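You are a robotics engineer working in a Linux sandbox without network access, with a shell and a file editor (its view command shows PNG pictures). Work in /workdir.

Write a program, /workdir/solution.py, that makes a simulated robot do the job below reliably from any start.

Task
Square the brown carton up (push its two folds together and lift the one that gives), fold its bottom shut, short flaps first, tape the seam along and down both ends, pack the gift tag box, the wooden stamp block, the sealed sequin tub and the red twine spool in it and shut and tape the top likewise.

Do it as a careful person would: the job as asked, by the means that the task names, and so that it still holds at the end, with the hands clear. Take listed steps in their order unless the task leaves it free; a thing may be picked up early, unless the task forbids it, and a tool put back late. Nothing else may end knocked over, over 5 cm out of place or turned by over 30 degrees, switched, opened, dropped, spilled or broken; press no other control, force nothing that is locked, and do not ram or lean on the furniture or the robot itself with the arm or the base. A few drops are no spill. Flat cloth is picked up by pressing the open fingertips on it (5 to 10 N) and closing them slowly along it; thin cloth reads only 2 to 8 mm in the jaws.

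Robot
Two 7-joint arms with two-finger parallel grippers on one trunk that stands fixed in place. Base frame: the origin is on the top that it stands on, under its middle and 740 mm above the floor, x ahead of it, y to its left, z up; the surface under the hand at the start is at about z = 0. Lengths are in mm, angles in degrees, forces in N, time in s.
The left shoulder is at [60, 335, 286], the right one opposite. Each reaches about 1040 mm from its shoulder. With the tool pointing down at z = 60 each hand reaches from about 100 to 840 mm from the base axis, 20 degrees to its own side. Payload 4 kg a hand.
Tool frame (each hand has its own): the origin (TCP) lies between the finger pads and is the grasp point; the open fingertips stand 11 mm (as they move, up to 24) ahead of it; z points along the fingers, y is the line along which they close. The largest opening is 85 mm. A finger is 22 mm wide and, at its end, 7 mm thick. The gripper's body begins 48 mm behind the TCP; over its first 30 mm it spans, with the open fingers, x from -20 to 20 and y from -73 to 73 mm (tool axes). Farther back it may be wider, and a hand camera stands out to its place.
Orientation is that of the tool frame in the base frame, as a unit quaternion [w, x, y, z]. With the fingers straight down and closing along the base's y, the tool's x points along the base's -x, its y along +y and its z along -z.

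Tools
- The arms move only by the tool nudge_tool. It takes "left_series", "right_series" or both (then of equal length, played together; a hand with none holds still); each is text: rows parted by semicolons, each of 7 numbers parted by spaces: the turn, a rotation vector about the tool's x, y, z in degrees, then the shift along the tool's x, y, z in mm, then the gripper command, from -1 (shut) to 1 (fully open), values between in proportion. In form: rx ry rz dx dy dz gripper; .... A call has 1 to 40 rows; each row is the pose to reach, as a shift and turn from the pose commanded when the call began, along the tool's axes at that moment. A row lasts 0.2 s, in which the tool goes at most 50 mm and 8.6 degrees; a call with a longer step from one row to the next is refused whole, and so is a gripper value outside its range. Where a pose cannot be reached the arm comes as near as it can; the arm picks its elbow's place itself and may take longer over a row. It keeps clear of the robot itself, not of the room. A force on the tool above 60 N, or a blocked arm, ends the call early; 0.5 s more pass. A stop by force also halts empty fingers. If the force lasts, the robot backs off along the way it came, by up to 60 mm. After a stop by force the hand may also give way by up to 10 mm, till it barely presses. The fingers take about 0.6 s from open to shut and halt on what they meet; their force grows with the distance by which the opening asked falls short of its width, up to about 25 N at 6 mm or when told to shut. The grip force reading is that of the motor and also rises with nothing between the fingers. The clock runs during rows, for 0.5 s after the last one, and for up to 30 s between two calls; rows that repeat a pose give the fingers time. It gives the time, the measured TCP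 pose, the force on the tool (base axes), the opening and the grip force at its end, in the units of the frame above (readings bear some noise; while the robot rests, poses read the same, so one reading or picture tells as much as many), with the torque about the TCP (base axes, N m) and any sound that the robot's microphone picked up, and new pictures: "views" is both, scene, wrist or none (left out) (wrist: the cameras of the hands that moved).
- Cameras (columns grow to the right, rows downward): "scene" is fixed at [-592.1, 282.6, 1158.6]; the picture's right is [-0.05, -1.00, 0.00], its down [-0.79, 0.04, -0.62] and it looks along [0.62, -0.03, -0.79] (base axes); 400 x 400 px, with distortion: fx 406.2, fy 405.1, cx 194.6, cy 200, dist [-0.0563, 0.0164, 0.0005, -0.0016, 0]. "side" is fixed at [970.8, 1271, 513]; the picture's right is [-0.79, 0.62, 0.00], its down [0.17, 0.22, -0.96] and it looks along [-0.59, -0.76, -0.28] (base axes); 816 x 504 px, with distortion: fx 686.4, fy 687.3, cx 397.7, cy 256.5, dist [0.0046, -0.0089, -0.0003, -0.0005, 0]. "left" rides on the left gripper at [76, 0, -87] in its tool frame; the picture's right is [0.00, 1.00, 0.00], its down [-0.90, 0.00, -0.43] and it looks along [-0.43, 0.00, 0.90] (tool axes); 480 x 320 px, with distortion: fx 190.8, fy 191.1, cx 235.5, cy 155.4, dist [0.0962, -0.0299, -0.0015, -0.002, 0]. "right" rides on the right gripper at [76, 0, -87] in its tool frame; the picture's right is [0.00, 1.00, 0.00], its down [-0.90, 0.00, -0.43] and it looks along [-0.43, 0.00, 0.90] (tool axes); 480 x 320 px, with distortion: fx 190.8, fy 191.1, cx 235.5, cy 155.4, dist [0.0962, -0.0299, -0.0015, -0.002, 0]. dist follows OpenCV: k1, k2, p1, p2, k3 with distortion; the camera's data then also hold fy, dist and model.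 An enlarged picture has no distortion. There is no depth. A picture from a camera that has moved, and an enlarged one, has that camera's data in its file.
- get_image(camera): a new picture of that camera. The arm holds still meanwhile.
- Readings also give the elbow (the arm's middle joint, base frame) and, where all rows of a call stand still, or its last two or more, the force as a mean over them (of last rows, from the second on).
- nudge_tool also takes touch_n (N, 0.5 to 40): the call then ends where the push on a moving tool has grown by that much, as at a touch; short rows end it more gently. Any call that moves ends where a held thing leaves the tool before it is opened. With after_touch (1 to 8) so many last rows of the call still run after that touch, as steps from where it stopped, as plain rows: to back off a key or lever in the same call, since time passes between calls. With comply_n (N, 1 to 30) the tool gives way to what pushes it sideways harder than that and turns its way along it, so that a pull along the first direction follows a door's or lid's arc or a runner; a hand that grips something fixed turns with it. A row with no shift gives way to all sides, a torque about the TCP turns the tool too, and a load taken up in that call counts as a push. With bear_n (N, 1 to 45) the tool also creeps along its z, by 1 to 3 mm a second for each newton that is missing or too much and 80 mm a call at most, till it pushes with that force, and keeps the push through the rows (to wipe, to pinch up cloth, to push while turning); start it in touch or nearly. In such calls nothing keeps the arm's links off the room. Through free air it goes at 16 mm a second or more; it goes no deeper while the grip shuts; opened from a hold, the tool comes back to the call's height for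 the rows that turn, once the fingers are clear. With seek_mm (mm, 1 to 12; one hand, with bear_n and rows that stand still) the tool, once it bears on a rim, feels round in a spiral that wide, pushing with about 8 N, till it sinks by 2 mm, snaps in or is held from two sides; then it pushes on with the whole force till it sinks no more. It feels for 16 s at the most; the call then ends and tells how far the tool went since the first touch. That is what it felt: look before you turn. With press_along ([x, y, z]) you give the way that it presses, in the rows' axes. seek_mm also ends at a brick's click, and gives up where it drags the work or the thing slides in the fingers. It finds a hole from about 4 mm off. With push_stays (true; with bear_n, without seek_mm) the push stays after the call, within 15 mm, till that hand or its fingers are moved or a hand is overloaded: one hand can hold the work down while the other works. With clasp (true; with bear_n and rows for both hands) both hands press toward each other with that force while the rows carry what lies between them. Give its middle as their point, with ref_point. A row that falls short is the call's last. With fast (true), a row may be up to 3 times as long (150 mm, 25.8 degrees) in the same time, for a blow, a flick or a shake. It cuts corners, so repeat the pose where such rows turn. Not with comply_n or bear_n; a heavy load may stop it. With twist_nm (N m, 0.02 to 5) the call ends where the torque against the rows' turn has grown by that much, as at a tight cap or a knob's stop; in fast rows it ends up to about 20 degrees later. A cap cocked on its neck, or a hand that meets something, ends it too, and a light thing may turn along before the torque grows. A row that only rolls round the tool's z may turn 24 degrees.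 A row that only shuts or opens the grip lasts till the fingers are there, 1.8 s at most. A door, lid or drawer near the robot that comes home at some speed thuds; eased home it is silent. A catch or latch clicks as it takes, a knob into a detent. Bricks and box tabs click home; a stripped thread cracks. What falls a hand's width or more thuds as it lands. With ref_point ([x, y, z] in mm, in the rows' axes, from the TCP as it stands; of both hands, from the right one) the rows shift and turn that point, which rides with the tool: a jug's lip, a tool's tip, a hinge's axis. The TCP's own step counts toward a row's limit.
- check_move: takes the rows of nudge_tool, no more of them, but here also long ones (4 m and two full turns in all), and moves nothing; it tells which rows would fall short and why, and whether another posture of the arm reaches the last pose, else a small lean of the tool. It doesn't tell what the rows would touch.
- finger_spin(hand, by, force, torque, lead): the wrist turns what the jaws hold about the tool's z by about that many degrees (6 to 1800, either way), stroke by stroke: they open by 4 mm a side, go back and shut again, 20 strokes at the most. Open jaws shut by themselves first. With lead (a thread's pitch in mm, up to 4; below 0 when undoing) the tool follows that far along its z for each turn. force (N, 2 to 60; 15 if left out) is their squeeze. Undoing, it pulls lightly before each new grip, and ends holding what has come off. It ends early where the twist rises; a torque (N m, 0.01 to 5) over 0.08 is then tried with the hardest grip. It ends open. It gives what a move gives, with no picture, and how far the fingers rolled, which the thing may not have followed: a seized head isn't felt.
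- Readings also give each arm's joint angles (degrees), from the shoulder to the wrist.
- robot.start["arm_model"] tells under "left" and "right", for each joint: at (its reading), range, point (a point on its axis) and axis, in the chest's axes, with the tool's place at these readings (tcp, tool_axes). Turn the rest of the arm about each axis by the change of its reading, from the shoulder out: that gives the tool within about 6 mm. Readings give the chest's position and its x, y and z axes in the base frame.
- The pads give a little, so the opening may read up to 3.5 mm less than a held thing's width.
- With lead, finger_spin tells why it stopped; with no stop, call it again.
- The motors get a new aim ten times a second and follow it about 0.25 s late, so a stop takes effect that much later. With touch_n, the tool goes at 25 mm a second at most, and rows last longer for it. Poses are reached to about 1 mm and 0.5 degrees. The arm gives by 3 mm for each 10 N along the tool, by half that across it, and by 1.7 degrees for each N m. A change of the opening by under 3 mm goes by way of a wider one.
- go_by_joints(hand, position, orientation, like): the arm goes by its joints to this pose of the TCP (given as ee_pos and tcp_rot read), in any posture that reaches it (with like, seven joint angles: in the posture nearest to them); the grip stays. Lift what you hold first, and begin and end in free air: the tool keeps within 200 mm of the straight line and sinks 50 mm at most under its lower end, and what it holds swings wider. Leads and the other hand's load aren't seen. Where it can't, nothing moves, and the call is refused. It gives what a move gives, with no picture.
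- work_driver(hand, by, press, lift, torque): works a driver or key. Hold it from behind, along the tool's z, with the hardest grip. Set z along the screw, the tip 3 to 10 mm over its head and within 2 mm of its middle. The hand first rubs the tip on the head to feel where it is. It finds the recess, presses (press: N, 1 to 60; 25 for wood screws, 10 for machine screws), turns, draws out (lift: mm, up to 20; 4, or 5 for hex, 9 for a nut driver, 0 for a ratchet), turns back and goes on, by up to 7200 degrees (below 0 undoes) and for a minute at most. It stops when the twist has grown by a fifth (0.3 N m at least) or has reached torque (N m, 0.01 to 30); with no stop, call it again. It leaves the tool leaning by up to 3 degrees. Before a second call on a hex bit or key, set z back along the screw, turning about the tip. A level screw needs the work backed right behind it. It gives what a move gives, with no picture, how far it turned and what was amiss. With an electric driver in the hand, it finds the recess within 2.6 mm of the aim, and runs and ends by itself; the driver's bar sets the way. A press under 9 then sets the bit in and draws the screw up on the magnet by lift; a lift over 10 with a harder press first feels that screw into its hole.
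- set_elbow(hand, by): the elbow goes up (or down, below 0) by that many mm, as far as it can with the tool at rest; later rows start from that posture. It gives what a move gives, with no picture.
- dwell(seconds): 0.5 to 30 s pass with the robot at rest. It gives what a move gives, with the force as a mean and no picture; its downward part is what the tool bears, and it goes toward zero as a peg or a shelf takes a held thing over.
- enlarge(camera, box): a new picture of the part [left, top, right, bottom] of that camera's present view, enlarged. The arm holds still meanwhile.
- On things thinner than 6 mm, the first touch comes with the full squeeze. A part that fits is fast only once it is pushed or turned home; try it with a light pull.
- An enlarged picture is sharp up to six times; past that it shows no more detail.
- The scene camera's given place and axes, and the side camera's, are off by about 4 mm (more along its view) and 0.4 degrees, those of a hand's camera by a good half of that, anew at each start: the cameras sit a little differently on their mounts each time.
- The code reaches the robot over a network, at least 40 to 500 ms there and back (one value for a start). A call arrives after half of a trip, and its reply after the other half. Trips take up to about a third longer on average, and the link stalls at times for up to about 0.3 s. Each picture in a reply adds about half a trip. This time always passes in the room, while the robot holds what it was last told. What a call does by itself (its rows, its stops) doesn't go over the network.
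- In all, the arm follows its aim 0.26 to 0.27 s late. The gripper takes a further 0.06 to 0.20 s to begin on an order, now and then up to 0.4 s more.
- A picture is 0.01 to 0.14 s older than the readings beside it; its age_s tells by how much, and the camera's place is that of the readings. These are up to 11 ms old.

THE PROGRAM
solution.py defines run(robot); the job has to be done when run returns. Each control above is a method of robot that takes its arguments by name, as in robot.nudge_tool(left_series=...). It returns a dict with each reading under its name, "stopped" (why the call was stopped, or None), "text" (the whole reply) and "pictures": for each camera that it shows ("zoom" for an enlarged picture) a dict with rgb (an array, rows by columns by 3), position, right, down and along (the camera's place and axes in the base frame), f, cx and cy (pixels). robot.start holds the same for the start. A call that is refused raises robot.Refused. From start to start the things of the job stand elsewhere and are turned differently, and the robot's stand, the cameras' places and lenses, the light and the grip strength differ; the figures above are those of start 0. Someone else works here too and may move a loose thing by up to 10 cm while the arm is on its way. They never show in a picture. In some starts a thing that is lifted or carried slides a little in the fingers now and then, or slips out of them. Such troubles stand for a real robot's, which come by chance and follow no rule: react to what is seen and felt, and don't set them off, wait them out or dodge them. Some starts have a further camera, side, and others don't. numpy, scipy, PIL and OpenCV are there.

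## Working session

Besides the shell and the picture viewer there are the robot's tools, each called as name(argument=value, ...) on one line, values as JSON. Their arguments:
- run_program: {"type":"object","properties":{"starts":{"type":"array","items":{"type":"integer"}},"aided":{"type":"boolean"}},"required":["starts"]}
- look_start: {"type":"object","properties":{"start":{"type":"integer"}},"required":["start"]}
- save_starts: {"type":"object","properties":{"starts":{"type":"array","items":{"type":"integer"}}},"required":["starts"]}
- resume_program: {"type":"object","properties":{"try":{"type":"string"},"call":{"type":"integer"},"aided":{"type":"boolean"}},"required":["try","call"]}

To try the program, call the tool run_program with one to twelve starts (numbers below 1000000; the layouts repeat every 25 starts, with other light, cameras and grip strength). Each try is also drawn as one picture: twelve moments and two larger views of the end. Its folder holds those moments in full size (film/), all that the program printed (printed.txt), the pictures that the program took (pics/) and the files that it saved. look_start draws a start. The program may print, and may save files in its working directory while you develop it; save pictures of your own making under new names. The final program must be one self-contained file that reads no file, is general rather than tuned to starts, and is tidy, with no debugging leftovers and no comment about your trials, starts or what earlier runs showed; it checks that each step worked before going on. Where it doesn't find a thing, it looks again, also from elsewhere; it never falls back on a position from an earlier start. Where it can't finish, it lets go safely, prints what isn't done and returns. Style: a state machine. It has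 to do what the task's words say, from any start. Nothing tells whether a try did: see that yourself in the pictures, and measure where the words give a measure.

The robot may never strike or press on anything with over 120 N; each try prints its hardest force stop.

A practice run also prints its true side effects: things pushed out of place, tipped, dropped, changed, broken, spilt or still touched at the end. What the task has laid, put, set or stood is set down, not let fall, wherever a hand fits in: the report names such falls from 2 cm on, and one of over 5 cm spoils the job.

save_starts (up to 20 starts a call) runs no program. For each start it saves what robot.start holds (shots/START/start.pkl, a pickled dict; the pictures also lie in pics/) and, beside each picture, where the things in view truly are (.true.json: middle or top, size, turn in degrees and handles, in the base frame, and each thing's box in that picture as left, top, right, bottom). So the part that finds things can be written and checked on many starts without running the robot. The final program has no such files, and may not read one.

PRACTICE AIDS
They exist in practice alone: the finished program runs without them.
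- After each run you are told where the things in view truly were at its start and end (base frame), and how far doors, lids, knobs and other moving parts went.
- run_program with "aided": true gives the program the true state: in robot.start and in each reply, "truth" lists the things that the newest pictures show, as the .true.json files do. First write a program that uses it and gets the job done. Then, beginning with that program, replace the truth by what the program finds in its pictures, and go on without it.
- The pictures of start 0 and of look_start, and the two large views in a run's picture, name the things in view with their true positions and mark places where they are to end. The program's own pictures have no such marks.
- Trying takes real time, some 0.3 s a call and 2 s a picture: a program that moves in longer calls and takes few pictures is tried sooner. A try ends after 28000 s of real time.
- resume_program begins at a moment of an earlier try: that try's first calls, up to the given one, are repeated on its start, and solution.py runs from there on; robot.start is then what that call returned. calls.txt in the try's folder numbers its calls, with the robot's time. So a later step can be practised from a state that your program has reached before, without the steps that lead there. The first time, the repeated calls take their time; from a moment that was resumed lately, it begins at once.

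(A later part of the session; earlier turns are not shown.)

```bash
cd /workdir && cat src/b_arm.py; cat dev/overlay.py; cat dev/build.py; cat dev/sum.sh; cat dev/vis.py; cat dev/off.py; ls runs | tail -30
```

```text
# ---------------------------------------------------------------------------------------------- the robot's shape

# Balls that wrap an arm: from joint, to joint, share of the way, axis of the offset, offset, radius.
ARM_BALLS = [(1, 3, 0, 1, 32, 52), (1, 3, 0, 1, -32, 52), (1, 3, .2, 1, 22, 46), (1, 3, .2, 1, -22, 46),
             (1, 3, .38, 1, 0, 50), (1, 3, .52, 1, 0, 46), (1, 3, .66, 1, 0, 50), (1, 3, .82, 3, 20, 44),
             (1, 3, .82, 3, -20, 44), (1, 3, 1, 3, 30, 50), (1, 3, 1, 3, -30, 50), (3, 5, .25, 3, 18, 42),
             (3, 5, .25, 3, -18, 42), (3, 5, .45, 3, 0, 42), (3, 5, .62, 3, 0, 40), (3, 5, .8, 5, 0, 50),
             (3, 5, 1, 5, 27, 42), (3, 5, 1, 5, -27, 42), (5, 6, .35, 5, 0, 52), (5, 6, .7, 5, 0, 40)]
ARM_MIX = np.array([np.eye(7)[a] * (1 - t) + np.eye(7)[b] * t for a, b, t, _, _, _ in ARM_BALLS])
ARM_SIDE = np.array([np.eye(7)[axis] * offset for _, _, _, axis, offset, _ in ARM_BALLS])
ARM_RADII = vec(*[ball[5] for ball in ARM_BALLS])
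WRIST = 15                              # from this ball on, the pose of the tool decides where they are
# Balls that wrap a hand without its fingers: x, y, z in the tool frame, radius.
HAND_BALLS = vec([0, 0, -140, 42], [0, 0, -100, 40], [0, 0, -70, 24], [76, 0, -92, 24], [45, 0, -110, 18],
                 [-42, 0, -100, 22], [58, 30, -160, 22], [58, -30, -160, 22])
HAND_CAMERA = vec(76, 0, -87)
OPEN, SHUT = 85.0, 0.0
GIVE = vec(.65, .65, .3)                # how far a hand that points down gives, in mm for each N
TRUNK = [Rod([-12, 0, 110], [-159, 0, 729], 24, 'mast'), Rod([-159, 0, 760], [-120, 0, 870], 75, 'head'),
         Block(vec(-15, 0, 105), vec(92, 28, 20), np.eye(3), 'bracket'), Rod([0, 0, 0], [0, 0, 50], 48, 'foot')]


def tip_reach(opening):
    """How far the fingertips stand ahead of the TCP."""
    return 24 - 13 * (opening / OPEN) ** 2


def hand_balls(opening):
    half, tip = opening / 2, tip_reach(opening)
    finger = [(half + 4, tip - 9, 9), (half + 6, tip - 28, 12), (half * .7 + 20, tip - 55, 20), (half * .4 + 28, -80, 22)]
    return np.r_[HAND_BALLS, [[0, side * y, z, radius] for side in (1, -1) for y, z, radius in finger]]


def hand_room(pose, opening, solids):
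    """The gap between the hand at that pose and the nearest of the solids."""
    balls = hand_balls(opening)
    centres = pose[0] + balls[:, :3] @ pose[1].T
    return min(((solid.distance(centres) - balls[:, 3]).min() for solid in solids), default=math.inf)


def fingertips_at(point, orientation, opening=SHUT, normal=None):
    """The pose with the middle of the fingertips at point, or with their edge on the plane through it."""
    position = point - orientation[:, 2] * tip_reach(opening)
    if normal is not None:
        across = np.abs(normal @ orientation)
        position = position + normal * (across[0] * 11 + across[1] * (opening / 2 + 7))
    return position, orientation, opening


class Chain:
    """The kinematics of one arm. Its methods take a batch of postures."""

    def __init__(self, start, name):
        model, chest = start['arm_model'][name], vec(*start['chest position'])
        self.zero, self.limits = vec(*model['at']), vec(*model['range'])
        self.points, self.tcp = vec(*model['point']) + chest, vec(*model['tcp']) + chest
        self.axes = np.array([unit(axis) for axis in model['axis']])
        self.tool = Rotation.from_matrix(vec(*model['tool_axes']).T).as_matrix()
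        self.cross = np.array([np.cross(np.eye(3), axis) for axis in self.axes])
        self.base = self.points[0] * [1, 1, 0]
        self.pedestal = Rod(self.base, self.base + UP * 230, 52, 'pedestal')

    def forward(self, q):
        """The tool's position and orientation, and the joints' points and axes."""
        angle = np.radians(np.atleast_2d(q) - self.zero)[..., None, None]
        turns = np.eye(3) + np.sin(angle) * self.cross + (1 - np.cos(angle)) * (self.cross @ self.cross)
        count = len(turns)
        turn, shift = np.broadcast_to(np.eye(3), (count, 3, 3)), np.zeros((count, 3))
        points, joint_axes = np.empty((count, 7, 3)), np.empty((count, 7, 3))
        for i in range(7):
            points[:, i], joint_axes[:, i] = turn @ self.points[i] + shift, turn @ self.axes[i]
            turn = turn @ turns[:, i]
            shift = points[:, i] - turn @ self.points[i]
        return turn @ self.tcp + shift, turn @ self.tool, points, joint_axes

    def follow(self, pose, q, rounds):
        """The postures that reach the pose with the least change, as rows do, and whether each got there."""
        q = np.atleast_2d(q).copy()
        for _ in range(rounds):
            position, orientation, points, joint_axes = self.forward(q)
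            turn = Rotation.from_matrix(pose[1] @ orientation.transpose(0, 2, 1)).as_rotvec()
            error = np.c_[(pose[0] - position) / 300, turn]
            there = np.abs(error).max(1) < 3e-3
            if there.all():
                break
            rates = np.concatenate([np.cross(joint_axes, position[:, None] - points) / 300, joint_axes], 2)
            weights = np.linalg.solve(rates.transpose(0, 2, 1) @ rates + 1e-3 * np.eye(6), error[..., None])
            change = np.degrees(rates @ weights)[..., 0]
            q += change * 30 / np.maximum(np.abs(change).max(1, keepdims=True), 30)
        return q, there

    def slack(self, q):
        """How far the joints are from their limits. The elbow's angle, which no posture changes, counts fourfold."""
        return (np.minimum(q - self.limits[:, 0], self.limits[:, 1] - q) * [1, 1, 1, 4, 1, 1, 1]).min(-1)

    def postures(self, pose):
        """A spread of postures that reach the pose."""
        def mirrored(q, i):
            other = q.copy()
            other[:, i:i + 3] = q[:, i:i + 3] * [1, -1, 1] + [180, 0, 180]
            return other

        seeds = np.random.default_rng(0).uniform(*self.limits.T, (48, 7)) * .8
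        q, there = self.follow(pose, seeds, 22)
        q = q[there]
        q = np.where(q[:, 3:4] < 0, mirrored(q, 2), q)
        q = np.r_[q, mirrored(q, 0)]
        q = wrap(np.r_[q, mirrored(q, 4)])
        q = q[self.slack(q) > 2]
        return self.follow(pose, q, 4)[0] if len(q) else q

    def balls(self, q, tool):
        position, orientation, points, joint_axes = self.forward(q)
        hand = tool[:, :3] @ orientation.transpose(0, 2, 1) + position[:, None]
        return np.concatenate([ARM_MIX @ points + ARM_SIDE @ joint_axes, hand], 1), np.r_[ARM_RADII, tool[:, 3]]

    def through(self, q, poses):
        """The postures that the arm goes through while it follows the poses from that posture."""
        return np.array([q := self.follow(pose, q, 6)[0][0] for pose in track(poses)])

    def swept(self, postures, tool):
        """The room that the arm takes up in all these postures. Of balls that nearly coincide, one is kept."""
        centres, radii = self.balls(postures, tool)
        balls = np.c_[centres.reshape(-1, 3), np.tile(radii, len(postures))]
        balls = balls[np.unique(np.round(balls / [30, 30, 30, 15]), axis=0, return_index=True)[1]]
        return Balls(balls[:, :3], balls[:, 3] + 2, 'later')

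    def gaps(self, q, tool, obstacles):
        """For each obstacle, and last for the arm itself, the gap to each ball in each posture."""
        centres, radii = self.balls(q, tool)
        gaps = np.full((len(obstacles) + 1, *centres.shape[:2]), 1e3)
        for gap, obstacle in zip(gaps, obstacles):
            gap[:, obstacle.meets] = obstacle.distance(centres[:, obstacle.meets]) - radii[obstacle.meets]
        own = gaps[-1]
        own[:, WRIST:] = self.pedestal.distance(centres[:, WRIST:]) - radii[WRIST:]
        to_upper_arm = (norm(centres[:, 18:, None] - centres[:, None, :7], axis=-1) - radii[:7]).min(-1)
        own[:, 18:] = np.minimum(own[:, 18:], to_upper_arm - radii[18:])
        return gaps

    def clearance(self, q, tool, obstacles):
        return self.gaps(q, tool, obstacles).min((0, 2))


def joint_path(first, last, free, limits, attempts, rng):
    """Postures joined by free straight moves that lead from first to last, or None."""
    def free_share(a, b):
        count = int(np.abs(b - a).max() / 3) + 1
        shares = np.arange(1, count + 1) / count
        good = free(a + (b - a) * shares[:, None])
        return 1.0 if good.all() else max(0.0, shares[good.argmin()] - 2 / count)

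    def grow(tree, toward, most):
        nearest = int(norm(np.array([node for node, _ in tree]) - toward, axis=1).argmin())
        node = tree[nearest][0]
        toward = node + (toward - node) * min(1, most / max(norm(toward - node), 1e-9))
        share = free_share(node, toward)
        if share > 0:
            tree.append((node + (toward - node) * share, nearest))
        return share

    def back_to_root(tree):
        index, nodes = len(tree) - 1, []
        while index >= 0:
            node, index = tree[index]
            nodes.append(node)
        return nodes

    def shortened(path):
        for _ in range(60):
            i, j = sorted(rng.choice(len(path) - 1, 2, replace=False))
            a, b = (path[k] + (path[k + 1] - path[k]) * rng.uniform() for k in (i, j))
            if rng.uniform() < .5:
                if free_share(a, b) == 1:
                    path = path[:i + 1] + [a, b] + path[j + 1:]
            else:
                middle = path[j] / 2 + (path[j - 1] + path[j + 1]) / 4
                if free_share(path[j - 1], middle) == 1 and free_share(middle, path[j + 1]) == 1:
                    path[j] = middle
        kept = [0]
        while kept[-1] < len(path) - 1:
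            i = kept[-1]
            kept.append(next(j for j in range(len(path) - 1, i, -1) if j == i + 1 or free_share(path[i], path[j]) == 1))
        return [path[i] for i in kept]

    if free_share(first, last) == 1:
        return [first, last]
    trees = [(first, -1)], [(last, -1)]
    for attempt in range(attempts):
        near_line = np.clip(first + (last - first) * rng.uniform() + rng.normal(0, 30, 7), *limits.T)
        sample = rng.uniform(*limits.T) if attempt % 8 < 2 else near_line
        one, other = trees[attempt % 2], trees[1 - attempt % 2]
        if grow(one, sample, 60) > 0 and grow(other, one[-1][0], 1e3) == 1:
            return shortened(back_to_root(trees[0])[::-1] + back_to_root(trees[1])[1:])
    return None




# ================================================================ development overlay
import pickle, os, time
from PIL import Image
np.set_printoptions(precision=1, suppress=True, linewidth=170)
DEV = dict(n=0, truth={}, shots=0, job=None, t=0, fresh={})
import builtins
def print(*a, loud=False, **k):
    if _mock() or loud or (a and isinstance(a[0], str) and not a[0].startswith(('#', '==', ' ')) and ': ' in a[0]): builtins.print(*a)
    if not _mock():
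        with open('log.txt', 'a') as f: builtins.print(*a, file=f)
def uv(p): return vec((p[0]+p[1])/2**.5,(p[0]-p[1])/2**.5,p[2])
def _note(r):
    if r.get('truth'): DEV['fresh']={t['name']:t for t in r['truth']}; DEV['truth'].update(DEV['fresh'])
_call = Rig.call
def call(self, control, **k):
    DEV['n'] += 1
    r = _call(self, control, **k); _note(r); DEV['t'] = r.get('t', DEV['t'])
    if control == 'get_image' and not _mock():
        h = getattr(self, k['camera']); j = DEV['job']
        pickle.dump(dict(kind=DEV['entered'][-1], view=r['pictures'][h.name], truth=DEV['fresh'], all=DEV['truth'], hand=h.name, pose=h.measured, width=h.width, slips=list(h.eye.slips),
                         args={k: _code(v) for k, v in vars(j).items() if k not in ('rig', 'left', 'right')}), open('w%03d_%s.pkl' % (DEV['n'], DEV['entered'][-1]), 'wb'))
    if control in ('nudge_tool', 'go_by_joints', 'dwell', 'set_elbow') and VERBOSE:
        extra = ' | '.join(l for l in r['text'].split('\n') if l and not l.startswith(('t:', 'left_', 'right_', 'chest', 'pictures', 'left joints', 'right joints', 'hardest', 'stops so')))
        extra = extra.replace('the force on the tool changed by as much as was asked', 'touch').split('; the commanded')[0] + (' heard' + extra.split('heard')[1] if 'heard' in extra and '; the commanded' in extra else '')
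        for h in (self.left, self.right):
            if h.name + '_series' in k or k.get('hand') == h.name or control == 'dwell':
                print('#%d t%.0f %s %s' % (DEV['n'], DEV['t'], control[0], h.name[0]), uv(h.measured[0]), 'F', uv(h.force), 'w%.0f' % h.width, np.round(h.q).astype(int), 'oF %s' % uv(o.force) if norm((o := self.left if h is self.right else self.right).force) > 2.5 and o.name + '_series' not in k else '', extra[:200]); extra = ''
    return r
Rig.call = call
def _code(v):
    if isinstance(v, Spot): return ('spot', v.centre.tolist(), v.yaw)
    if isinstance(v, dict): return {k: _code(x) for k, x in v.items()}
    return v
def _decode(v):
    if isinstance(v, tuple) and v and isinstance(v[0], str) and v[0] == 'spot': return Spot(v[1], v[2])
    if isinstance(v, dict): return {k: _decode(x) for k, x in v.items()}
    return v
def brief():
    out = []
    for n, t in sorted(DEV['fresh'].items()):
        if 'now' in t:
            if abs(t['now']) > 1.5 and 'back wall' not in n and 'right wall' not in n: out.append('%s=%g' % (n.replace('brown carton ', '').replace(' flap', '').replace('bottom', 'B').replace('top', 'T'), t['now']))
        elif n == 'brown carton': out.append('carton %s yaw %d tilt %d' % (np.round(uv(t['centre'])).astype(int).tolist(), t['yaw'], t['tilt']))
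    print('    truth:', ', '.join(out))
def snap(name, P=None, size=520, cam=None):
    job = DEV['job']; rig = job.rig
    if _mock(): return
    cams = DEV['cams']; cam = cam if cam in cams else 'side' if 'side' in cams else 'scene'; c = cams[cam]
    P = STATION.at(z=130) if P is None else P
    d = P - c['position']; z = d @ c['along']; u = vec(c['cx'] + c['f'] * (d @ c['right']) / z, c['cy'] + c['f'] * (d @ c['down']) / z)
    H, W = {'scene': (400, 400), 'side': (504, 816)}[cam]; r = min(size / 2 * c['f'] / z, H / 2); a = W / H
    u = np.clip(u, [r * a, r], [W - r * a, H - r])
    p = rig.call('enlarge', camera=cam, box=[int(x) for x in (u[0] - r * a, u[1] - r, u[0] + r * a, u[1] + r)])['pictures']['zoom']
    Image.fromarray(p['rgb']).save('s%03d_%s.png' % (DEV['n'], name)); brief()
_enter = Job.enter
def enter(self, state):
    DEV['job'] = self
    memory = dict(state=state, n=DEV['n'], truth=DEV['truth'], job={k: _code(v) for k, v in vars(self).items() if k not in ('rig', 'left', 'right', 'floor')},
                  slips={h.name: h.eye.slips for h in (self.left, self.right)}, hands={h.name: (h.pose, h.opening, h.load, h.weight) for h in (self.left, self.right)})
    if not _mock(): pickle.dump(memory, open('mem%03d_%s.pkl' % (DEV['n'], state), 'wb'))
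    print('== %s at call %d, t %.0f cpu %.0f' % (state, DEV['n'], DEV['t'], time.process_time()))
    DEV['rss'] = __import__('resource').getrusage(0).ru_maxrss // 1000
    DEV['entered'] = DEV.get('entered', []) + [state]
    if STOP and DEV['entered'].count(STOP[0]) >= STOP[1]:
        snap('end')
        return None
    if not _mock() and DEV['truth'] and state in ('tape', 'put_gun_down', 'stow') and self.left.load is not None:
        self.rig.call('get_image', camera='left'); h = self.left
        for n, t in DEV['fresh'].items():
            if 'gun' in n and 'handles' in t: print('    in hand', (vec(*t['handles'][0]) - h.measured[0]) @ h.measured[1], (vec(*t['centre']) - h.measured[0]) @ h.measured[1])
            elif state == 'stow' and n == self.to_pack()[0].name: print('    in hand', (vec(*t['centre']) - h.measured[0]) @ h.measured[1], t['tilt'])
    if state == 'recover':
        DEV['troubles'] = DEV.get('troubles', 0) + 1; snap('trouble')
        if DEV['troubles'] >= TRIES: return None
    return _enter(self, state)
Job.enter = enter
def _spot(name, turn=0):
    t = DEV['truth'][name]; return Spot(t['centre'], t['yaw'] + turn)
def _mock(): return DEV.get('mock', False)
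def _diff(a, name, turn=0, period=360):
    if name not in DEV['fresh']: return ''
    t = DEV['truth'][name]; b = Spot(t['handles'][0], t['yaw']) if 'gun' in name or 'dispenser' in name else _spot(name, turn)
    return 'err %s' % np.r_[b.local(a.centre)[:2], wrap(a.yaw - b.yaw, period or 1)]
_look = Worker.look
def look(self, what, views, find):
    n = DEV['n']; found = r = _look(self, what, views, find); stance = None
    if isinstance(r, tuple): r, stance = r
    if isinstance(r, Match) and not _mock():
        e = ''
        if stance and 'brown carton' in DEV['fresh']:
            t = DEV['truth']['brown carton']; s = Spot(t['centre'], r.spot.yaw + wrap(t['yaw'] - r.spot.yaw, 180))
            s = s.moved(-75 * cos(DEV['truth'].get('brown carton left wall', {}).get('now', 90)), {'bottom up': -77, 'upright': 77}.get(stance, 0))
            e = 'err %s' % np.r_[s.local(r.spot.centre)[:2], wrap(r.spot.yaw - s.yaw)]
        elif what == 'carton': e = _diff(r.spot, 'brown carton', 180)
        elif what == 'tray': e = _diff(r.spot, 'order tray', 0, 180)
        elif what == 'leaflet': e = _diff(r.spot, 'carton leaflet', 180)
        elif what == 'tape gun': e = ''.join(_diff(r.spot, n) for n in DEV['fresh'] if 'gun' in n or 'dispenser' in n)
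        elif what in DEV['fresh']: e = _diff(r.spot, what, 0, next(i for i in ITEMS if i.name == what).symmetry)
        print('    seen', what, stance or '', uv(r.spot.centre)[:2], 'yaw %.1f' % r.spot.yaw, r.shape if len(r.shape) else '', 'share %.2f n %d' % (r.share, r.count), e)
        if what == 'carton': brief()
    return found
Worker.look = look
def run(robot):
    DEV['mock'] = type(robot).__name__ == 'Mock'
    if RESUME:
        start, memory = pickle.loads(bytes.fromhex(RESUME)); robot.start.setdefault('arm_model', start['arm_model'])
        DEV['cams'] = start['pictures']
    else:
        DEV['cams'] = robot.start['pictures']
        if not _mock(): pickle.dump(dict(arm_model=robot.start['arm_model'], pictures={k: {a: b for a, b in c.items() if a != 'rgb'} for k, c in robot.start['pictures'].items()}), open('start.pkl', 'wb'))
    _note(robot.start); job = DEV['job'] = Job(robot); state = 'survey'
    if RESUME:
        vars(job).update(_decode(memory['job'])); DEV['n'] = memory['n']; DEV['truth'] = memory['truth']; state = STATE or memory['state']
        for h in (job.left, job.right):
            h.pose, h.opening, h.load, h.weight = memory['hands'][h.name]; h.read(robot.start)
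            if h.weight: h.load = GUN_IN_HAND
            h.eye.slips = memory.get('slips', {}).get(h.name, h.eye.slips)
        job.leaflet_goal = job.leaflet_goal or job.leaflet
        if job.gun_rest and job.gun_rest.near(job.gun_home, 1): job.gun_rest = job.gun_home
        if job.stance != 'flat' and 'square' not in job.done: job.done.insert(0, 'square')
        job.furnish()
    if 'SETUP' in globals(): state = SETUP(job) or state
    job.run(state)
    print('== over at call %d, t %.0f' % (DEV['n'], DEV['t']), DEV['entered'][-1], 'MB', DEV['rss'], 'cpu %.0f' % time.process_time(), loud=True)
#!/usr/bin/env python3
"""build.py [final] [truth] [quiet] [tries=N] [stop=state[:n]] [from=RUN:CALL] [extra=file]"""
import sys, glob, pickle, os, py_compile
os.chdir('/workdir'); A = dict((a.split('=') + [True])[:2] for a in sys.argv[1:])
text = ''.join(open(f).read() for f in sorted(glob.glob('src/[a-z]_*.py')))
if 'final' not in A:
    resume = ''
    if 'from' in A:
        run, call = A['from'].split(':'); d = glob.glob('runs/%s*' % run)[0]; m = sorted(glob.glob('%s/mem%03d_*.pkl' % (d, int(call))), key=os.path.getmtime)[-1]
        n = d.split('start')[1]; st = [f for f in sorted(glob.glob('runs/*_start%s/start.pkl' % n))][-1]
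        resume = pickle.dumps((pickle.load(open(st, 'rb')), pickle.load(open(m, 'rb')))).hex(); print(m)
    stop = (A['stop'].split(':') + [1])[:2] if 'stop' in A else None
    if stop: stop[1] = int(stop[1])
    text += '\nSTATE = %r' % A.get('state')
    text += '\nTRUTH, VERBOSE, TRIES, STOP = %r, %r, %d, %r\nRESUME = %r\n' % ('truth' in A, 'quiet' not in A, int(A.get('tries', 99)), stop, resume) + open('dev/overlay.py').read()
    if 'extra' in A: text += open(A['extra']).read()
open('solution.py', 'w').write(text); py_compile.compile('solution.py', doraise=True)
#!/bin/bash
# sum.sh run : the log without moves
for r in "$@"; do grep -v '^#' /workdir/runs/$r/log.txt | grep -v 'truth:' | sed 's/  */ /g; s/\[ /[/g; s/ \]/]/g; s/ at call /@/; s/, t [0-9]* cpu [0-9]*//; s/^ seen//; s/share //; s/== review@[0-9]*//; s/'"'"'rip'"'"', /r/g' | tr '\n' ' ' | sed 's/== /\n/g' | cut -c1-${W:-330}; echo; done
exec(open('/workdir/dev/off.py').read())
from PIL import Image, ImageDraw
def views(kind, pat='0[4-9]*'):
    out=[]
    for f in sorted(glob.glob('/workdir/runs/%s/v*_%s.pkl'%(pat,kind))):
        v=pickle.load(open(f,'rb')); v['file']=f; v['tag']=f.split('/')[-2].replace('_start','s')+':'+f.split('/')[-1][1:4]
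        v['args']={k:(Spot(x[1],x[2]) if isinstance(x,tuple) and x[0]=='spot' else x) for k,x in v['args'].items()}; out.append(v)
    return out
def sheet(ims,tags=None,cols=4,scale=1,out='/workdir/dev/m.png'):
    ims=[Image.fromarray(np.uint8(np.clip(i,0,255))).convert('RGB') for i in ims]
    if scale!=1: ims=[i.resize((int(i.width*scale),int(i.height*scale)),Image.LANCZOS) for i in ims]
    w=max(i.width for i in ims); h=max(i.height for i in ims); W=Image.new('RGB',(w*min(cols,len(ims)),h*-(-len(ims)//cols)))
    for k,i in enumerate(ims):
        W.paste(i,(k%cols*w,k//cols*h))
        if tags: d=ImageDraw.Draw(W); d.rectangle((k%cols*w,k//cols*h,k%cols*w+6*len(tags[k])+4,k//cols*h+12),fill='black'); d.text((k%cols*w+2,k//cols*h),tags[k],fill='yellow')
    W.save(out)
import warnings; warnings.simplefilter('ignore')
def sp(t,turn=0): return Spot(t['centre'],t['yaw']+turn)
def draw(s,parts,spot,im=None,c=(0,0,255)):
    im=np.ascontiguousarray(np.clip(s.rgb*170,0,255).astype(np.uint8)) if im is None else im
    if spot is not None:
        o=Outline(s,parts,spot,4)
        for x,y in np.round(s.pixels(o.points(parts,spot))).astype(int):
            if 0<=x<im.shape[1] and 0<=y<im.shape[0]: im[y,x:x+2]=c
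    return im
def err(a,b,period=360): return np.r_[b.local(a.centre)[:2],wrap(a.yaw-b.yaw,period)]
def report(name,R):
    ok=[r for r in R if r[1] is not None]; E=np.array([r[2] for r in ok])
    print(name,'found %d/%d'%(len(ok),len(R)),'mean',np.median(E,0),'p90',np.percentile(abs(E),90,axis=0),'max',abs(E).max(0),'share p10/50',np.percentile([r[1].share*100 for r in ok],[10,50]).round(),'doubt p90',np.percentile([r[1].doubt[:3] for r in ok],90,axis=0))
    print('   missing',[r[0] for r in R if r[1] is None][:14]); print('   off',[(r[0],r[2].round().astype(int).tolist(),round(r[1].share,2)) for r in ok if abs(r[2][:2]).max()>7 or abs(r[2][2])>5][:10])
rng=np.random.default_rng(0)
def jitter(s,mm,deg): return s.moved(*rng.uniform(-mm,mm,2)*.7,rng.uniform(-deg,deg))
CAM=np.array([(0,1,0),(-cos(25.5),0,-sin(25.5)),(-sin(25.5),0,cos(25.5))]).T
def eye_sight(view):
    s=Sight(view); R=s.axes@CAM.T; return Eye().sight(view,(s.position-R@HAND_CAMERA,R),85)
def true_carton(v):
    t=v['all']['brown carton']; guess=v['args']['guess']; s=Spot(t['centre'], guess.yaw + wrap(t['yaw'] - guess.yaw, 180))
    return s.moved(-75*cos(v['all'].get('brown carton left wall', {}).get('now', 90)), {'bottom up': -77, 'upright': 77}.get(v['args']['stance'], 0))
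def flaps(v):
    w='bottom' if v['args']['stance'] in('bottom up',) else 'top'
    return [v['all'].get('brown carton %s %s flap'%(n,w),{}).get('now',0) for n in ('left','right','front','back')]
def wviews(pat,kind='*'):
    out=[]
    for f in sorted(glob.glob('/workdir/runs/%s/w*_%s.pkl'%(pat,kind))):
        v=pickle.load(open(f,'rb')); v['file']=f; v['tag']=f.split('/')[-2].replace('_start','s')+':'+f.split('/')[-1][1:4]
        def dec(x): return Spot(x[1],x[2]) if isinstance(x,tuple) and x and isinstance(x[0],str) and x[0]=='spot' else {k:dec(y) for k,y in x.items()} if isinstance(x,dict) else x
        v['args']=dec(v['args']); e=Eye(); e.slips=list(v['slips']); v['s']=e.sight(v['view'],v['pose'],v['width']); out.append(v)
    return out
def true_gun(v): t=v['all']['teal tape gun']; return Spot(t['handles'][0],t['yaw'])
import sys, glob, json, pickle, time
for _f in sorted(glob.glob('/workdir/src/[a-z]_*.py')): exec(compile(open(_f).read(), _f, 'exec'))
np.set_printoptions(precision=1, suppress=True, linewidth=170)
def xy(u,v,z=0): return vec((u+v)/2**.5,(u-v)/2**.5,z)
def uv(p): return vec((p[0]+p[1])/2**.5,(p[0]-p[1])/2**.5,p[2])
def start(i): return pickle.load(open(f'/workdir/shots/{i}/start.pkl','rb'))
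def things(i):
    T={}
    for f in glob.glob(f'/workdir/shots/{i}/pics/*.true.json'):
        for t in json.load(open(f))['things']: T[t['name']]=t
    return T
class Mock:
    class Refused(Exception): pass
    def __init__(s, i):
        s.start=start(i); s.start['truth']=list(things(i).values()); s.ch={n:Chain(s.start,n) for n in('left','right')}
        s.q={n:vec(*s.start[n+'_joint angles']) for n in s.ch}; s.w={n:85. for n in s.ch}; s.t=0; s.mock=True; s.calls=0
    def reply(s,**k):
        r=dict(t=s.t,stopped=None,text='',pictures={}); r.update(k); s.calls+=1
        for n in s.ch:
            p,R,P,A=s.ch[n].forward(s.q[n]); x,y,z,w=Rotation.from_matrix(R[0]).as_quat()
            r.update({n+'_ee_pos':p[0].tolist(),n+'_tcp_rot':[w,x,y,z],n+'_contact_force':[0,0,0],n+'_ft_torque':[0,0,0],n+'_width':s.w[n],n+'_finger_force':0,n+'_joint angles':s.q[n].tolist()})
        return r
    def nudge_tool(s,**k):
        text=''
        for n in s.ch:
            if n+'_series' in k:
                p0,R0=[x[0] for x in s.ch[n].forward(s.q[n])[:2]]; rows=k[n+'_series'].split(';')
                for row in rows:
                    v=np.array(row.split(),float)
                    q,ok=s.ch[n].follow((p0+R0@v[3:6],R0@Rotation.from_rotvec(np.radians(v[:3])).as_matrix()),s.q[n],14); s.q[n]=q[0]; s.w[n]=(v[6]+1)*42.5
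                    if not ok[0] or s.ch[n].slack(q)[0]<-3: text='short by 20 mm and 0 degrees '+n+str(np.round(q[0]))
        s.t+=.2*len(rows)+.7
        if text: print(text)
        return s.reply(text=text)
    def go_by_joints(s,hand,position,orientation,like=None):
        w,x,y,z=orientation; s.q[hand]=s.ch[hand].follow((vec(*position),Rotation.from_quat([x,y,z,w]).as_matrix()),vec(*like),12)[0][0]; s.t+=2
        return s.reply()
    def set_elbow(s,hand,by):
        ch=s.ch[hand]; p,R,P,A=ch.forward(s.q[hand]); pose=(p[0],R[0]); z=P[0,3,2]+by
        for _ in range(60):
            _,_,P,A=ch.forward(s.q[hand]); J=np.c_[np.cross(A[0],pose[0]-P[0])/300,A[0]].T; n=np.linalg.svd(J)[2][-1]*2
            c=[ch.follow(pose,s.q[hand]+k*n,3)[0][0] for k in (1,-1,0)]; s.q[hand]=min(c,key=lambda q:abs(ch.forward(q)[2][0,3,2]-z)+1e3*(ch.slack(q)<0))
        return s.reply()
    def dwell(s,seconds): s.t+=seconds; return s.reply()
    def get_image(s,camera): return s.reply(pictures={camera:s.start['pictures'][camera]})
    def enlarge(s,camera,box): return s.reply(pictures={'zoom':s.start['pictures'][camera]})
def true_bench(T,i=0): return Spot((-58,460),90) if T['order tray']['centre'][1]<300 else Spot(xy(860,-260),45).moved(*{5:(-50,48),7:(-50,0),22:(-45,60)}.get(i%25,(0,0)))
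def mock_rig(i):
    rig=Rig(Mock(i)); T=things(i); t=T['carton leaflet']
    rig.scenery={'room':room_solids(true_bench(T)),'leaflet':leaflet_solids(Spot(t['centre'],t['yaw']+180))}
    return rig
def why(rig,hand,poses,ignoring=(),shape=None,like=None,later=()):
    r=rig.rate(hand,poses,ignoring,shape,like,later)
    if not r: return 'none'
    q,room=max(r,key=lambda x:x[1]); q0=q; ch=hand.chain; obs=rig.obstacles(hand,('bench',*ignoring))+list(later); worst=(1e9,)
    if shape is None: shape=hand.shape(max((p[2] for p in poses if len(p)>2),default=None))
    tr=track(poses)
    for k,p in enumerate(tr):
        q,_=ch.follow(p,q,5); G=ch.gaps(q,shape,obs)[:,0]; o,b=np.unravel_index(G.argmin(),G.shape)
        worst=min(worst,(G.min(),([x.name for x in obs]+['own'])[o]+' ball %d step %d/%d'%(b,k,len(tr))))
        j=np.minimum(q-ch.limits[:,0],ch.limits[:,1]-q)[0]*[1,1,1,4,1,1,1]; worst=min(worst,(j.min()*2.5,'joint %d step %d/%d'%(j.argmin()+1,k,len(tr))))
    return '%.0f %s %s'%(room,worst[1],np.round(q0).astype(int))
def load_mem(run,call):
    d=glob.glob('/workdir/runs/%s*'%run)[0]; m=pickle.load(open(sorted(glob.glob(d+'/mem%03d_*.pkl'%call))[-1],'rb')); i=int(d.split('start')[1])%25
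    def dec(v):
        if isinstance(v,tuple) and v and isinstance(v[0],str) and v[0]=='spot': return Spot(v[1],v[2])
        if isinstance(v,dict): return {k:dec(x) for k,x in v.items()}
        return v
    job=Job(Mock(i)); vars(job).update(dec(m['job'])); job.furnish(); return job,m
def setq(job,l=None,r=None):
    for h,q in ((job.left,l),(job.right,r)):
        if q is not None: job.rig.robot.q[h.name]=vec(*q)
    job.rig.call('dwell',seconds=1)
    for h in (job.left,job.right): h.pose=h.measured
def nearest(job,h,n=4):
    obs=job.rig.obstacles(h); G=h.chain.gaps(h.q,h.shape(),obs)[:,0]
    return sorted((round(g.min()),([o.name for o in obs]+['own'])[k],int(g.argmin())) for k,g in enumerate(G))[:n]
def lastq(run,call):
    q={}
    for l in open(glob.glob('/workdir/runs/%s/log.txt'%run)[0]):
        m=re.match(r'#(\d+) t\d+ . ([lr]) .* w\d+ \[([^\]]*)\]',l)
        if m and int(m[1])<=call: q[m[2]]=vec(*map(float,m[3].split()))
    return q.get('l'),q.get('r')
067_start105
067_start106
067_start111
067_start113
068_start111
069_start111
070_start100
070_start101
070_start102
070_start103
070_start107
070_start108
070_start109
070_start110
070_start112
070_start113
070_start122
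070_start123
071_start101
071_start108
071_start113
071_start114
071_start115
071_start116
071_start117
071_start118
071_start119
071_start120
071_start121
071_start122
```

```bash
cd /workdir && W=330 dev/sum.sh 071_start118; W=330 dev/sum.sh 071_start117;  W=330 dev/sum.sh 071_start122
```

```text
survey@0  bench [852. -258.3] yaw 44.9 0.52 n 56   
seek_gun@8  tape gun [-182.8 -113.4] yaw -40.3 0.79 n 84 err [2. -6.2 -0.3]  
clear_tray@15  tray [665.5 -104.] yaw -31.1 0.88 n 115 err [-3.9 4.5 -0.1] 
clear_tray@27  tray [627.1 257.1] yaw -31.6 0.93 n 109 err [-3.3 3.1 -0.6] 
place_flat@29  carton [191.2 -28.9] yaw 19.8 [0.7] 0.96 n 124  
place_flat@43  carton [416.8 25.5] yaw 43.3 [1.3] 0.93 n 136  
square_up@49 
check_square@67  carton [407.2 25.7] yaw 43.1 [72.6] 0.95 n 128  opened 72.57614352290695 
square_up@72 square_up: the left hand cannot get there 
recover@72  leaflet [198.4 272.] yaw 42.9 0.89 n 233 err [2.5 1.7 -0.1]  
clear_tray@75  tray [627.3 256.5] yaw -31.7 0.93 n 109 err [-2.8 2.8 -0.7] 
place_flat@77  carton [407.8 25.7] yaw 43.3 [73.3] 0.93 n 131 err [0.5 1.1 0.3] 
square_up@80 square_up: stopped in row 22 (right hand): the arm was blocked 
recover@90  leaflet [198.6 273.7] yaw 42.6 0.87 n 227   
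clear_tray@94  tray [627.2 256.4] yaw -31.7 0.92 n 108 err [-2.7 2.9 -0.7] 
place_flat@96  carton [379.4 17.6] yaw 58.1 [63.2] 0.96 n 112 err [0.3 2.9 0.1] 
square_up@98 square_up: stopped in row 22 (right hand): the arm was blocked 
recover@107  leaflet [198.5 273.6] yaw 42.6 0.88 n 232   
clear_tray@110  tray [626.7 256.3] yaw -31.9 0.94 n 111 err [-2.4 3.4 -0.9] 
place_flat@113  carton [353.8 22.2] yaw 56.9 [77.4] 0.89 n 108 err [0.6 1.7 -0.1] 
square_up@116 square_up: stopped in row 22 (right hand): the arm was blocked 
recover@125 
over@126, t 310 recover MB 250 cpu 40 


survey@0  bench [860.5 -260.9] yaw 44.9 0.43 n 52   
seek_gun@11  tape gun [-168.9 -131.6] yaw -45.2 0.92 n 100 err [2.8 -2. -0.2]  
clear_tray@16  tray [637.8 -56.8] yaw -24.8 0.82 n 96 err [3.5 -8.1 0.2] 
clear_tray@31  tray [643.6 224.7] yaw -24.9 0.84 n 104 err [3.9 -1.3 0.1] 
place_flat@34  carton [220.6 -61.2] yaw 44.5 [1.4] 0.86 n 113 err [0.7 1.1 -0.5] 
place_flat@47  carton [417.1 1.5] yaw 43.8 [1.7] 0.93 n 140 err [2.8 -1.4 0.8] 
square_up@52 
check_square@70  carton [407.3 1.9] yaw 43.3 [89.9] 0.90 n 127 err [2.8 1. 0.3] opened 89.87361718032774 
roll@75 tilt -1.2186504407668457 spin 156 squeeze 11.312776960174958   carton bottom up [415.9 26.3] yaw 45.1 [0.4 0.9 0.8 0.6] 0.81 n 120 err [-2.4 1.2 0.1] 
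fold_short@92   carton bottom up [419.3 25.] yaw 43.7 [80.7 81.6 1.3 0.1] 0.82 n 143 err [1.5 1.8 -1.3] 
fold_long@101   carton bottom up [419. 31.5] yaw 41.9 [74.8 77.4 59.9 59.1] 0.93 n 210 err [1.3 1.6 -0.1] 
take_gun@130  tape gun [-167.7 -130.2] yaw -44.5 0.87 n 130 err [4.1 -0.8 0.5] 
hold_seam@137  carton bottom up [417.3 34.] yaw 42.6 [80.3 77.8 53. 58.2] 0.90 n 178 err [-0.3 -1.1 0.6] tilt 0 
tape@149  in hand [-23.5 0. -25.] [36.5 -17.2 46.] wall -122.72320218664885 -113.81037057934266 top -0.5999999999999943 [rrrr'rip'] far 105.7128381848337 [rrrrrrrrrrr'rip'] [rrrrrrrrrrrrr'snap'] 
put_gun_down@179  in hand [-24.1 -0.5 -23.9] [38.9 -15.6 45.3] 
check_tape@187  carton bottom up [415.9 32.9] yaw 42.3 [78. 79.3 89.4 89.4] 0.86 n 216 err [-0.2 -3.5 -0.7] taped 1 [np.True_, np.True_] taped -1 [np.True_, np.True_]   carton bottom up [417.5 29.3] yaw 42.5 [73.4 76.6 89.6 89.3] 0.84 n 200 err [1.3 0.2 -0.5] 
roll@202 tilt -2.074203963652383 spin 156 squeeze 8.296195642278386 tilt -6.239933745416973 spin 159.5952868703308 squeeze 8.603421736257587   carton on its side [419.9 27.4] yaw 44.7 [1.4 1.4 0. 1.7] 0.98 n 156 err [1. 0.2 -0.3] 
roll@230 tilt -3.4963532033729225 spin 156 squeeze 9.334036112218541 tilt -1.2447872633400392 spin 162.06034555251307 squeeze 8.163904720115823   carton upright [416.4 25.3] yaw 44.2 [0.5 0.7 1. 1.] 0.91 n 143 err [-3.1 0.8 0.2] 
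pick@247  gift tag box [726.6 189.2] yaw -21.7 1.00 n 66 err [-1. -1.4 0.3] width 52.9 
stow@256  in hand [-11.5 0.2 18.1] 0 set True -0.8999999999999986   carton upright [417.2 28.1] yaw 44.1 [0.8 0.6 1.4 1.4] 0.90 n 111 err [-2.2 -1.9 0.1] 
pick@267  wooden stamp block [550.5 206.2] yaw -28.2 1.00 n 43 err [0.4 -2.7 0.8] width 52.1 
stow@275  in hand [2.5 -0.1 13.2] 1 set True 3.0   carton upright [417.2 28.2] yaw 44.1 [0.9 0.8 1.4 1.4] 0.88 n 109 err [-2.3 -2. 0.1] 
pick@286  sealed sequin tub [588.4 293.5] yaw -26.6 0.80 n 28 err [0.7 -2.5 0.4] width 43.1 
stow@295  in hand [5.5 -0.1 11.8] 1 set True 0.10000000000000142   carton upright [420.1 25.5] yaw 44.0 [-0. 0.7 1.3 1.2] 0.87 n 111 err [0.6 0.7 -0.] 
pick@304  red twine spool [654.1 227.7] yaw -25.3 0.70 n 43 err [-0.8 -2. -0.3] width 44.6 
stow@313  in hand [0.2 -0.3 15.] 0 set True 0.0   carton upright [420.2 25.6] yaw 43.9 [-0. 0.8 1.4 1.4] 0.86 n 110 err [0.7 0.6 -0.1] 
fold_short@321   carton upright [421.9 26.4] yaw 44.4 [81.1 80.8 0.6 1.4] 0.86 n 150 err [1. -0.2 0.4] 
fold_long@330   carton upright [423.9 32.9] yaw 41.5 [79.3 76.9 54. 57.2] 0.89 n 193 err [1. 1.2 0.5] 
take_gun@360  tape gun [-169.3 -129.8] yaw -44.2 0.81 n 121 err [4.5 -1. 0.8] 
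hold_seam@369  carton upright [420.2 34.9] yaw 41.3 [79. 78.7 53.2 52.1] 0.95 n 187 err [-2.6 -1.1 0.3] tilt 0 hold_seam: the load slipped out of the fingers 
recover@373  leaflet [219.4 238.6] yaw 45.1 0.88 n 256 err [-0.5 1.1 0.1]   carton upright [420.4 32.5] yaw 41.0 [78.6 79.4 54.4 54.4] 0.86 n 178 err [-2.5 1.3 -0.] 
seek_gun@386 seek_gun: cannot find the tape gun 
recover@447  leaflet [219.4 238.4] yaw 45.2 0.88 n 255 err [-0.5 1.3 0.2]   carton upright [420.3 32.4] yaw 41.0 [79.8 78.2 53.2 53.7] 0.86 n 174 err [-2.6 1.4 -0.] 
seek_gun@452 seek_gun: cannot find the tape gun 
recover@525  leaflet [219. 238.4] yaw 45.2 0.88 n 252 err [-0.9 1.3 0.2]   carton upright [420.1 32.4] yaw 41.0 [79.1 78.6 53.8 53.8] 0.86 n 175 err [-2.8 1.4 -0.] 
seek_gun@530 seek_gun: cannot find the tape gun 
recover@583 
over@584, t 1558 recover MB 547 cpu 330 


survey@0  bench [811. -311.7] yaw 45.2 0.42 n 48   
shift_leaflet@7 board 3.1 [-1.4 0. 1.5] board 2.8 [0.6 1.4 -0.4]  leaflet [206.2 247.4] yaw 52.2 0.87 n 244 err [1.9 0.6 0.2]  
seek_gun@25  tape gun [-199.4 -168.3] yaw -41.6 0.90 n 92 err [1.3 -1.5 -0.6]  
clear_tray@31  tray [580.4 -101.3] yaw 52.9 0.90 n 109 err [3.7 0. -0.1] 
clear_tray@42  tray [537. 278.9] yaw 52.6 0.93 n 111 err [4.7 -0.4 -0.4] 
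place_flat@45  carton [174.7 -79.2] yaw 45.2 [1.4] 0.75 n 116 err [0. 2.1 0.2] 
place_flat@62  carton [494.7 -24.6] yaw 44.5 [2.6] 0.94 n 130 err [-3. -2.3 0.5] 
place_flat@73  carton [580.9 -17.1] yaw 44.7 [2.7] 1.00 n 161 err [-1.1 -3.4 -0.3] 
square_up@77 
check_square@103  carton [462.6 -16.] yaw 44.7 [91.1] 0.98 n 135 err [3. -1. -0.3] opened 91.11605123109317 
roll@105 tilt -0.12751924087907254 spin 156 squeeze 7.743209732714816   carton bottom up [418.7 24.5] yaw 44.5 [0.5 0.5 0.4 0.6] 0.95 n 127 err [-0.9 3. -0.5] 
fold_short@122   carton bottom up [422.6 27.9] yaw 43.0 [80.3 80.8 0.7 1.3] 0.85 n 147 err [2.1 -1.8 0.] 
fold_long@133   carton bottom up [422.3 38.6] yaw 37.7 [73.5 79.2 56.3 58.8] 0.96 n 213 err [0.4 -0.9 -0.3] 
take_gun@164  tape gun [-200.1 -165.4] yaw -41.1 0.85 n 127 err [4.1 -2.4 -0.1] 
hold_seam@172  carton bottom up [417.6 39.5] yaw 37.9 [79.4 78.1 51.3 55.4] 0.93 n 139 err [-4.1 -2.4 -0.1] tilt 0 
tape@221  in hand [-22.4 -0. -22.7] [37.8 -17.9 49.] wall -119.9009820834775 -111.14766888339682 top 1.4285714285714164 [rrrr'rip'] far 110.62061626601913 [rrrrrrrrrrr'rip'] [rrrrrrrrrrrrr'snap'] 
put_gun_down@250  in hand [-22.1 -0.2 -22.6] [41.3 -16.3 46.6] 
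check_tape@258  carton bottom up [417.4 37.9] yaw 37.7 [78.1 78.7 89.6 89.5] 0.88 n 196 err [-0.9 -3. -0.3] taped 1 [np.True_, np.True_] taped -1 [np.True_, np.True_]   carton bottom up [421.4 36.] yaw 37.9 [73.3 77.7 89.7 89.4] 0.86 n 200 err [2.8 -0.6 -0.1] 
roll@275 tilt -3.094453698318482 spin 156 squeeze 8.972168179711408 tilt -0.23995332620633972 spin 161.36371974375203 squeeze 8.74831567031381   carton on its side [421.2 25.] yaw 44.5 [0.8 1.3 0. 0.7] 0.96 n 161 err [2.3 1.2 -0.5] 
roll@304 tilt -3.873699720423108 spin 156 squeeze 8.096998239737275 tilt -2.249277386151218 spin 162.7144128487334 squeeze 7.633275759190409   carton upright [419.9 26.4] yaw 44.3 [0.6 0.1 0.6 1.3] 0.90 n 137 err [-1. 1.1 0.3] 
pick@323  gift tag box [551.8 366.8] yaw 55.8 1.00 n 65 err [1.8 -0.5 -0.2] width 53.5 
stow@333  in hand [-11.5 -0.1 17.9] 0 set True -1.2999999999999972   carton upright [417.2 27.7] yaw 44.1 [-0. -0.1 1.2 1.3] 0.92 n 98 err [-4.4 0.6 0.1] 
pick@344  wooden stamp block [573.8 192.7] yaw 49.0 1.00 n 42 err [1.8 0.2 -0.] width 52.2 
stow@352  in hand [3.9 0. 12.4] 0 set True -0.9000000000000057   carton upright [417.4 27.8] yaw 44.2 [0.1 0.1 1.2 1.3] 0.95 n 98 err [-4.2 0.5 0.2] 
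pick@362  sealed sequin tub [482.6 209.6] yaw 53.4 0.82 n 27 err [2.3 -1.5 0.4] width 43.0 
stow@370  in hand [5.2 -0. 13.] 0 set True 0.0   carton upright [421. 28.6] yaw 44.2 [0.1 0.9 1.1 1.2] 0.88 n 110 err [-0.7 -0.3 0.2] 
pick@379  red twine spool [534.3 284.9] yaw 53.8 0.66 n 43 err [2.5 -1. -0.2] width 44.6 
stow@388  in hand [0.4 -1. 15.] 0 set True -0.29999999999999716   carton upright [421.3 28.6] yaw 44.3 [0.1 0.7 1.2 1.1] 0.90 n 113 err [-0.3 -0.3 0.3] 
fold_short@396   carton upright [423.1 29.] yaw 44.4 [80.9 80.5 0.6 1.] 0.85 n 147 err [1.5 -0.7 0.4] 
fold_long@405   carton upright [426.7 37.3] yaw 40.6 [80. 77.8 51.7 56.3] 0.88 n 189 err [3.3 -1. -0.4] 
take_gun@435  tape gun [-202.9 -164.] yaw -40.5 0.87 n 130 err [3.5 -1.6 0.5] 
hold_seam@443  carton upright [419.7 36.7] yaw 40.4 [78.7 77.8 52.1 52.2] 1.01 n 135 err [-3.8 -0.9 -0.6] tilt 0 
tape@453  in hand [-24.9 -0.1 -24.9] [30.9 -17.9 50.7] wall -114.1370830781795 -105.63703575093474 top -0.11428571428571388 [rrr'rip'] far 114.23105348842644 [rrrrr'snap', rr'rip'] [rrrrr'snap', rrrr'snap'] 
put_gun_down@482  in hand [-24.9 -0.7 -24.1] [32.9 -16.7 49.5] 
check_tape@493  carton upright [422.6 36.] yaw 40.8 [79.4 79.4 89.9 89.6] 0.98 n 144 err [-1.4 -0.7 -0.2] taped 1 [np.False_, np.True_] taped -1 [np.True_, np.True_] check_tape: the tape is not seen all along the top seam and down its ends   carton upright [426.6 37.1] yaw 41.1 [75.8 78.3 89.4 89.9] 0.86 n 200 err [2.5 -1.5 0.1]
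take_gun@512  tape gun [-205.3 -165.] yaw -40.2 0.85 n 127 err [4.5 -2. 0.8] take_gun: the load slipped out of the fingers 
recover@522  leaflet [205.8 246.7] yaw 52.2 0.91 n 254 err [1.6 1.4 0.2]   carton upright [424.8 33.4] yaw 41.0 [77.9 78.1 89.3 89.8] 0.85 n 212 err [0.5 2. 0.] 
seek_gun@531  tape gun [-218.7 -168.1] yaw -36.1 0.82 n 91 err [2.3 -0.6 -0.1]   carton upright [424.7 33.4] yaw 41.2 [78.4 78.7 89.3 89.7] 0.88 n 216 err [0.5 2. 0.2] 
take_gun@546  tape gun [-219.4 -166.1] yaw -35.9 0.81 n 121 err [4.1 -1.5 0.1] 
hold_seam@554  carton upright [422.5 37.3] yaw 41.1 [78. 78.8 90. 89.7] 0.97 n 149 err [-1.4 -2. 0.1] tilt 0 hold_seam: the load slipped out of the fingers 
recover@567  leaflet [205.6 246.7] yaw 52.3 0.88 n 248 err [1.4 1.3 0.3]   carton upright [425.3 33.7] yaw 41.2 [78.2 79.1 89.4 89.7] 0.88 n 218 err [1.1 1.8 0.2] 
seek_gun@573 seek_gun: cannot find the tape gun 
recover@639  leaflet [205.9 246.9] yaw 52.3 0.89 n 233 err [1.7 1.1 0.3]   carton upright [425. 33.7] yaw 41.1 [78.7 78.8 89.4 89.8] 0.87 n 215 err [0.7 1.8 0.1] 
seek_gun@647 seek_gun: cannot find the tape gun 
recover@724 
over@725, t 1882 recover MB 492 cpu 385 
```

```bash
cd /workdir && ls runs/071_start117 | grep -v '^w\|^mem' | head -30; cat runs/071_start117/printed.txt | head -20; grep -A22 '== take_gun at call 360' runs/071_start117/log.txt | cut -c1-330; echo; sed -n '366,376p' runs/071_start117/calls.txt | cut -c1-300
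```

```text
calls.txt
film
film.png
log.txt
pics
printed.txt
s374_trouble.png
s448_trouble.png
s526_trouble.png
s584_trouble.png
solution.py
start.pkl
hold_seam: the load slipped out of the fingers
seek_gun: cannot find the tape gun
seek_gun: cannot find the tape gun
seek_gun: cannot find the tape gun
== over at call 584, t 1558 recover MB 547 cpu 330
== take_gun at call 360, t 896 cpu 114
#361 t903 n l [-156.4 -150.5  283.6] F [0.8 0.2 0.3] w85 [ 14 -75 -61  95 -47  84 -52]  
#362 t905 g l [-155.8 -152.9  285.2] F [ 0.1  0.7 -0.2] w85 [ 18 -66 -72  95 -37  75 -62]  
#363 t906 n l [-167.  -130.   220.1] F [1.  0.1 0.6] w85 [ 15 -76 -80  95 -35  70 -58]  
    seen tape gun  [-169.3 -129.8] yaw -44.2  share 0.81 n 121 err [ 4.5 -1.   0.8]
#365 t908 n l [-170.1  -99.1  141.1] F [-1.   0.4  0.3] w52 [ 12 -83 -86 100 -42  61 -58]  
#366 t909 n l [-168.9  -99.8   80.5] F [ 0.4 -0.4  1.1] w52 [ 12 -88 -91 100 -46  58 -61]  
#367 t912 n l [-169.9  -99.9   31.1] F [ 0.3 -0.1  0.3] w52 [ 12 -93 -95  99 -50  56 -64]  
#368 t913 n l [-169.9  -99.9   31.1] F [0.6 0.8 0.5] w23 [ 12 -93 -95  99 -50  56 -64]  
#369 t917 n l [-198.1  -99.3  191.8] F [-0.8  0.  -0.7] w23 [  9 -79 -83  92 -38  67 -58]  
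== hold_seam at call 369, t 917 cpu 115
#370 t919 n r [373.4  52.2 386.1] F [ 0.4 -0.6 -0.6] w85 [-88 -46 -97  51 122 -99  28]  
    seen carton upright [420.2  34.9] yaw 41.3 [79.  78.7 53.2 52.1] share 0.95 n 187 err [-2.6 -1.1  0.3]
    truth: carton [421, 111, 52] yaw -139 tilt 90, back T=52.2, front B=90, front T=53, left T=88.8, left wall=87.5, right T=88.7
tilt 0
#372 t922 n r [405.8 151.1 485.1] F [ 0.1 -0.6 -0.9] w85 [-91 -41 -90  47 127 -94  29]  
#373 t926 n l [-177.8 -229.7  478. ] F [ 1.4 -2.5  4.9] w0 [ 28 -86 -61  85  -8  66 -44]  heard: thud | stopped in row 9 (left hand): the held thing left the tool heard: thud | stopped in row 9 (left hand): the held thing left the tool; the commanded pose is now the measured one
hold_seam: the load slipped out of the fingers
== recover at call 373, t 926 cpu 117
    truth: carton [421, 111, 52] yaw -139 tilt 90, back T=52.2, front T=53, left T=88.8, right T=88.7
#375 t929 n r [404.5 233.3 343.5] F [ 0.4  0.4 -0.6] w85 [-110  -40 -106   82  101  -90   32]  
#376 t930 g r [404.3 233.1 343.6] F [ 0.   0.6 -0.2] w85 [-117  -32 -123   82  112  -79   29]  
#377 t936 n l [ -31.7 -152.5  362.1] F [ 0.4  0.4 -0.6] w85 [  18  -19 -107   91    5   90   72]  

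366 909.3 s nudge_tool
367 911.9 s nudge_tool
368 913.4 s nudge_tool
369 916.7 s nudge_tool
370 919.3 s nudge_tool
371 919.4 s get_image
372 922.4 s nudge_tool
373 925.6 s nudge_tool
374 925.8 s enlarge
375 928.7 s nudge_tool
376 930.3 s go_by_joints
```

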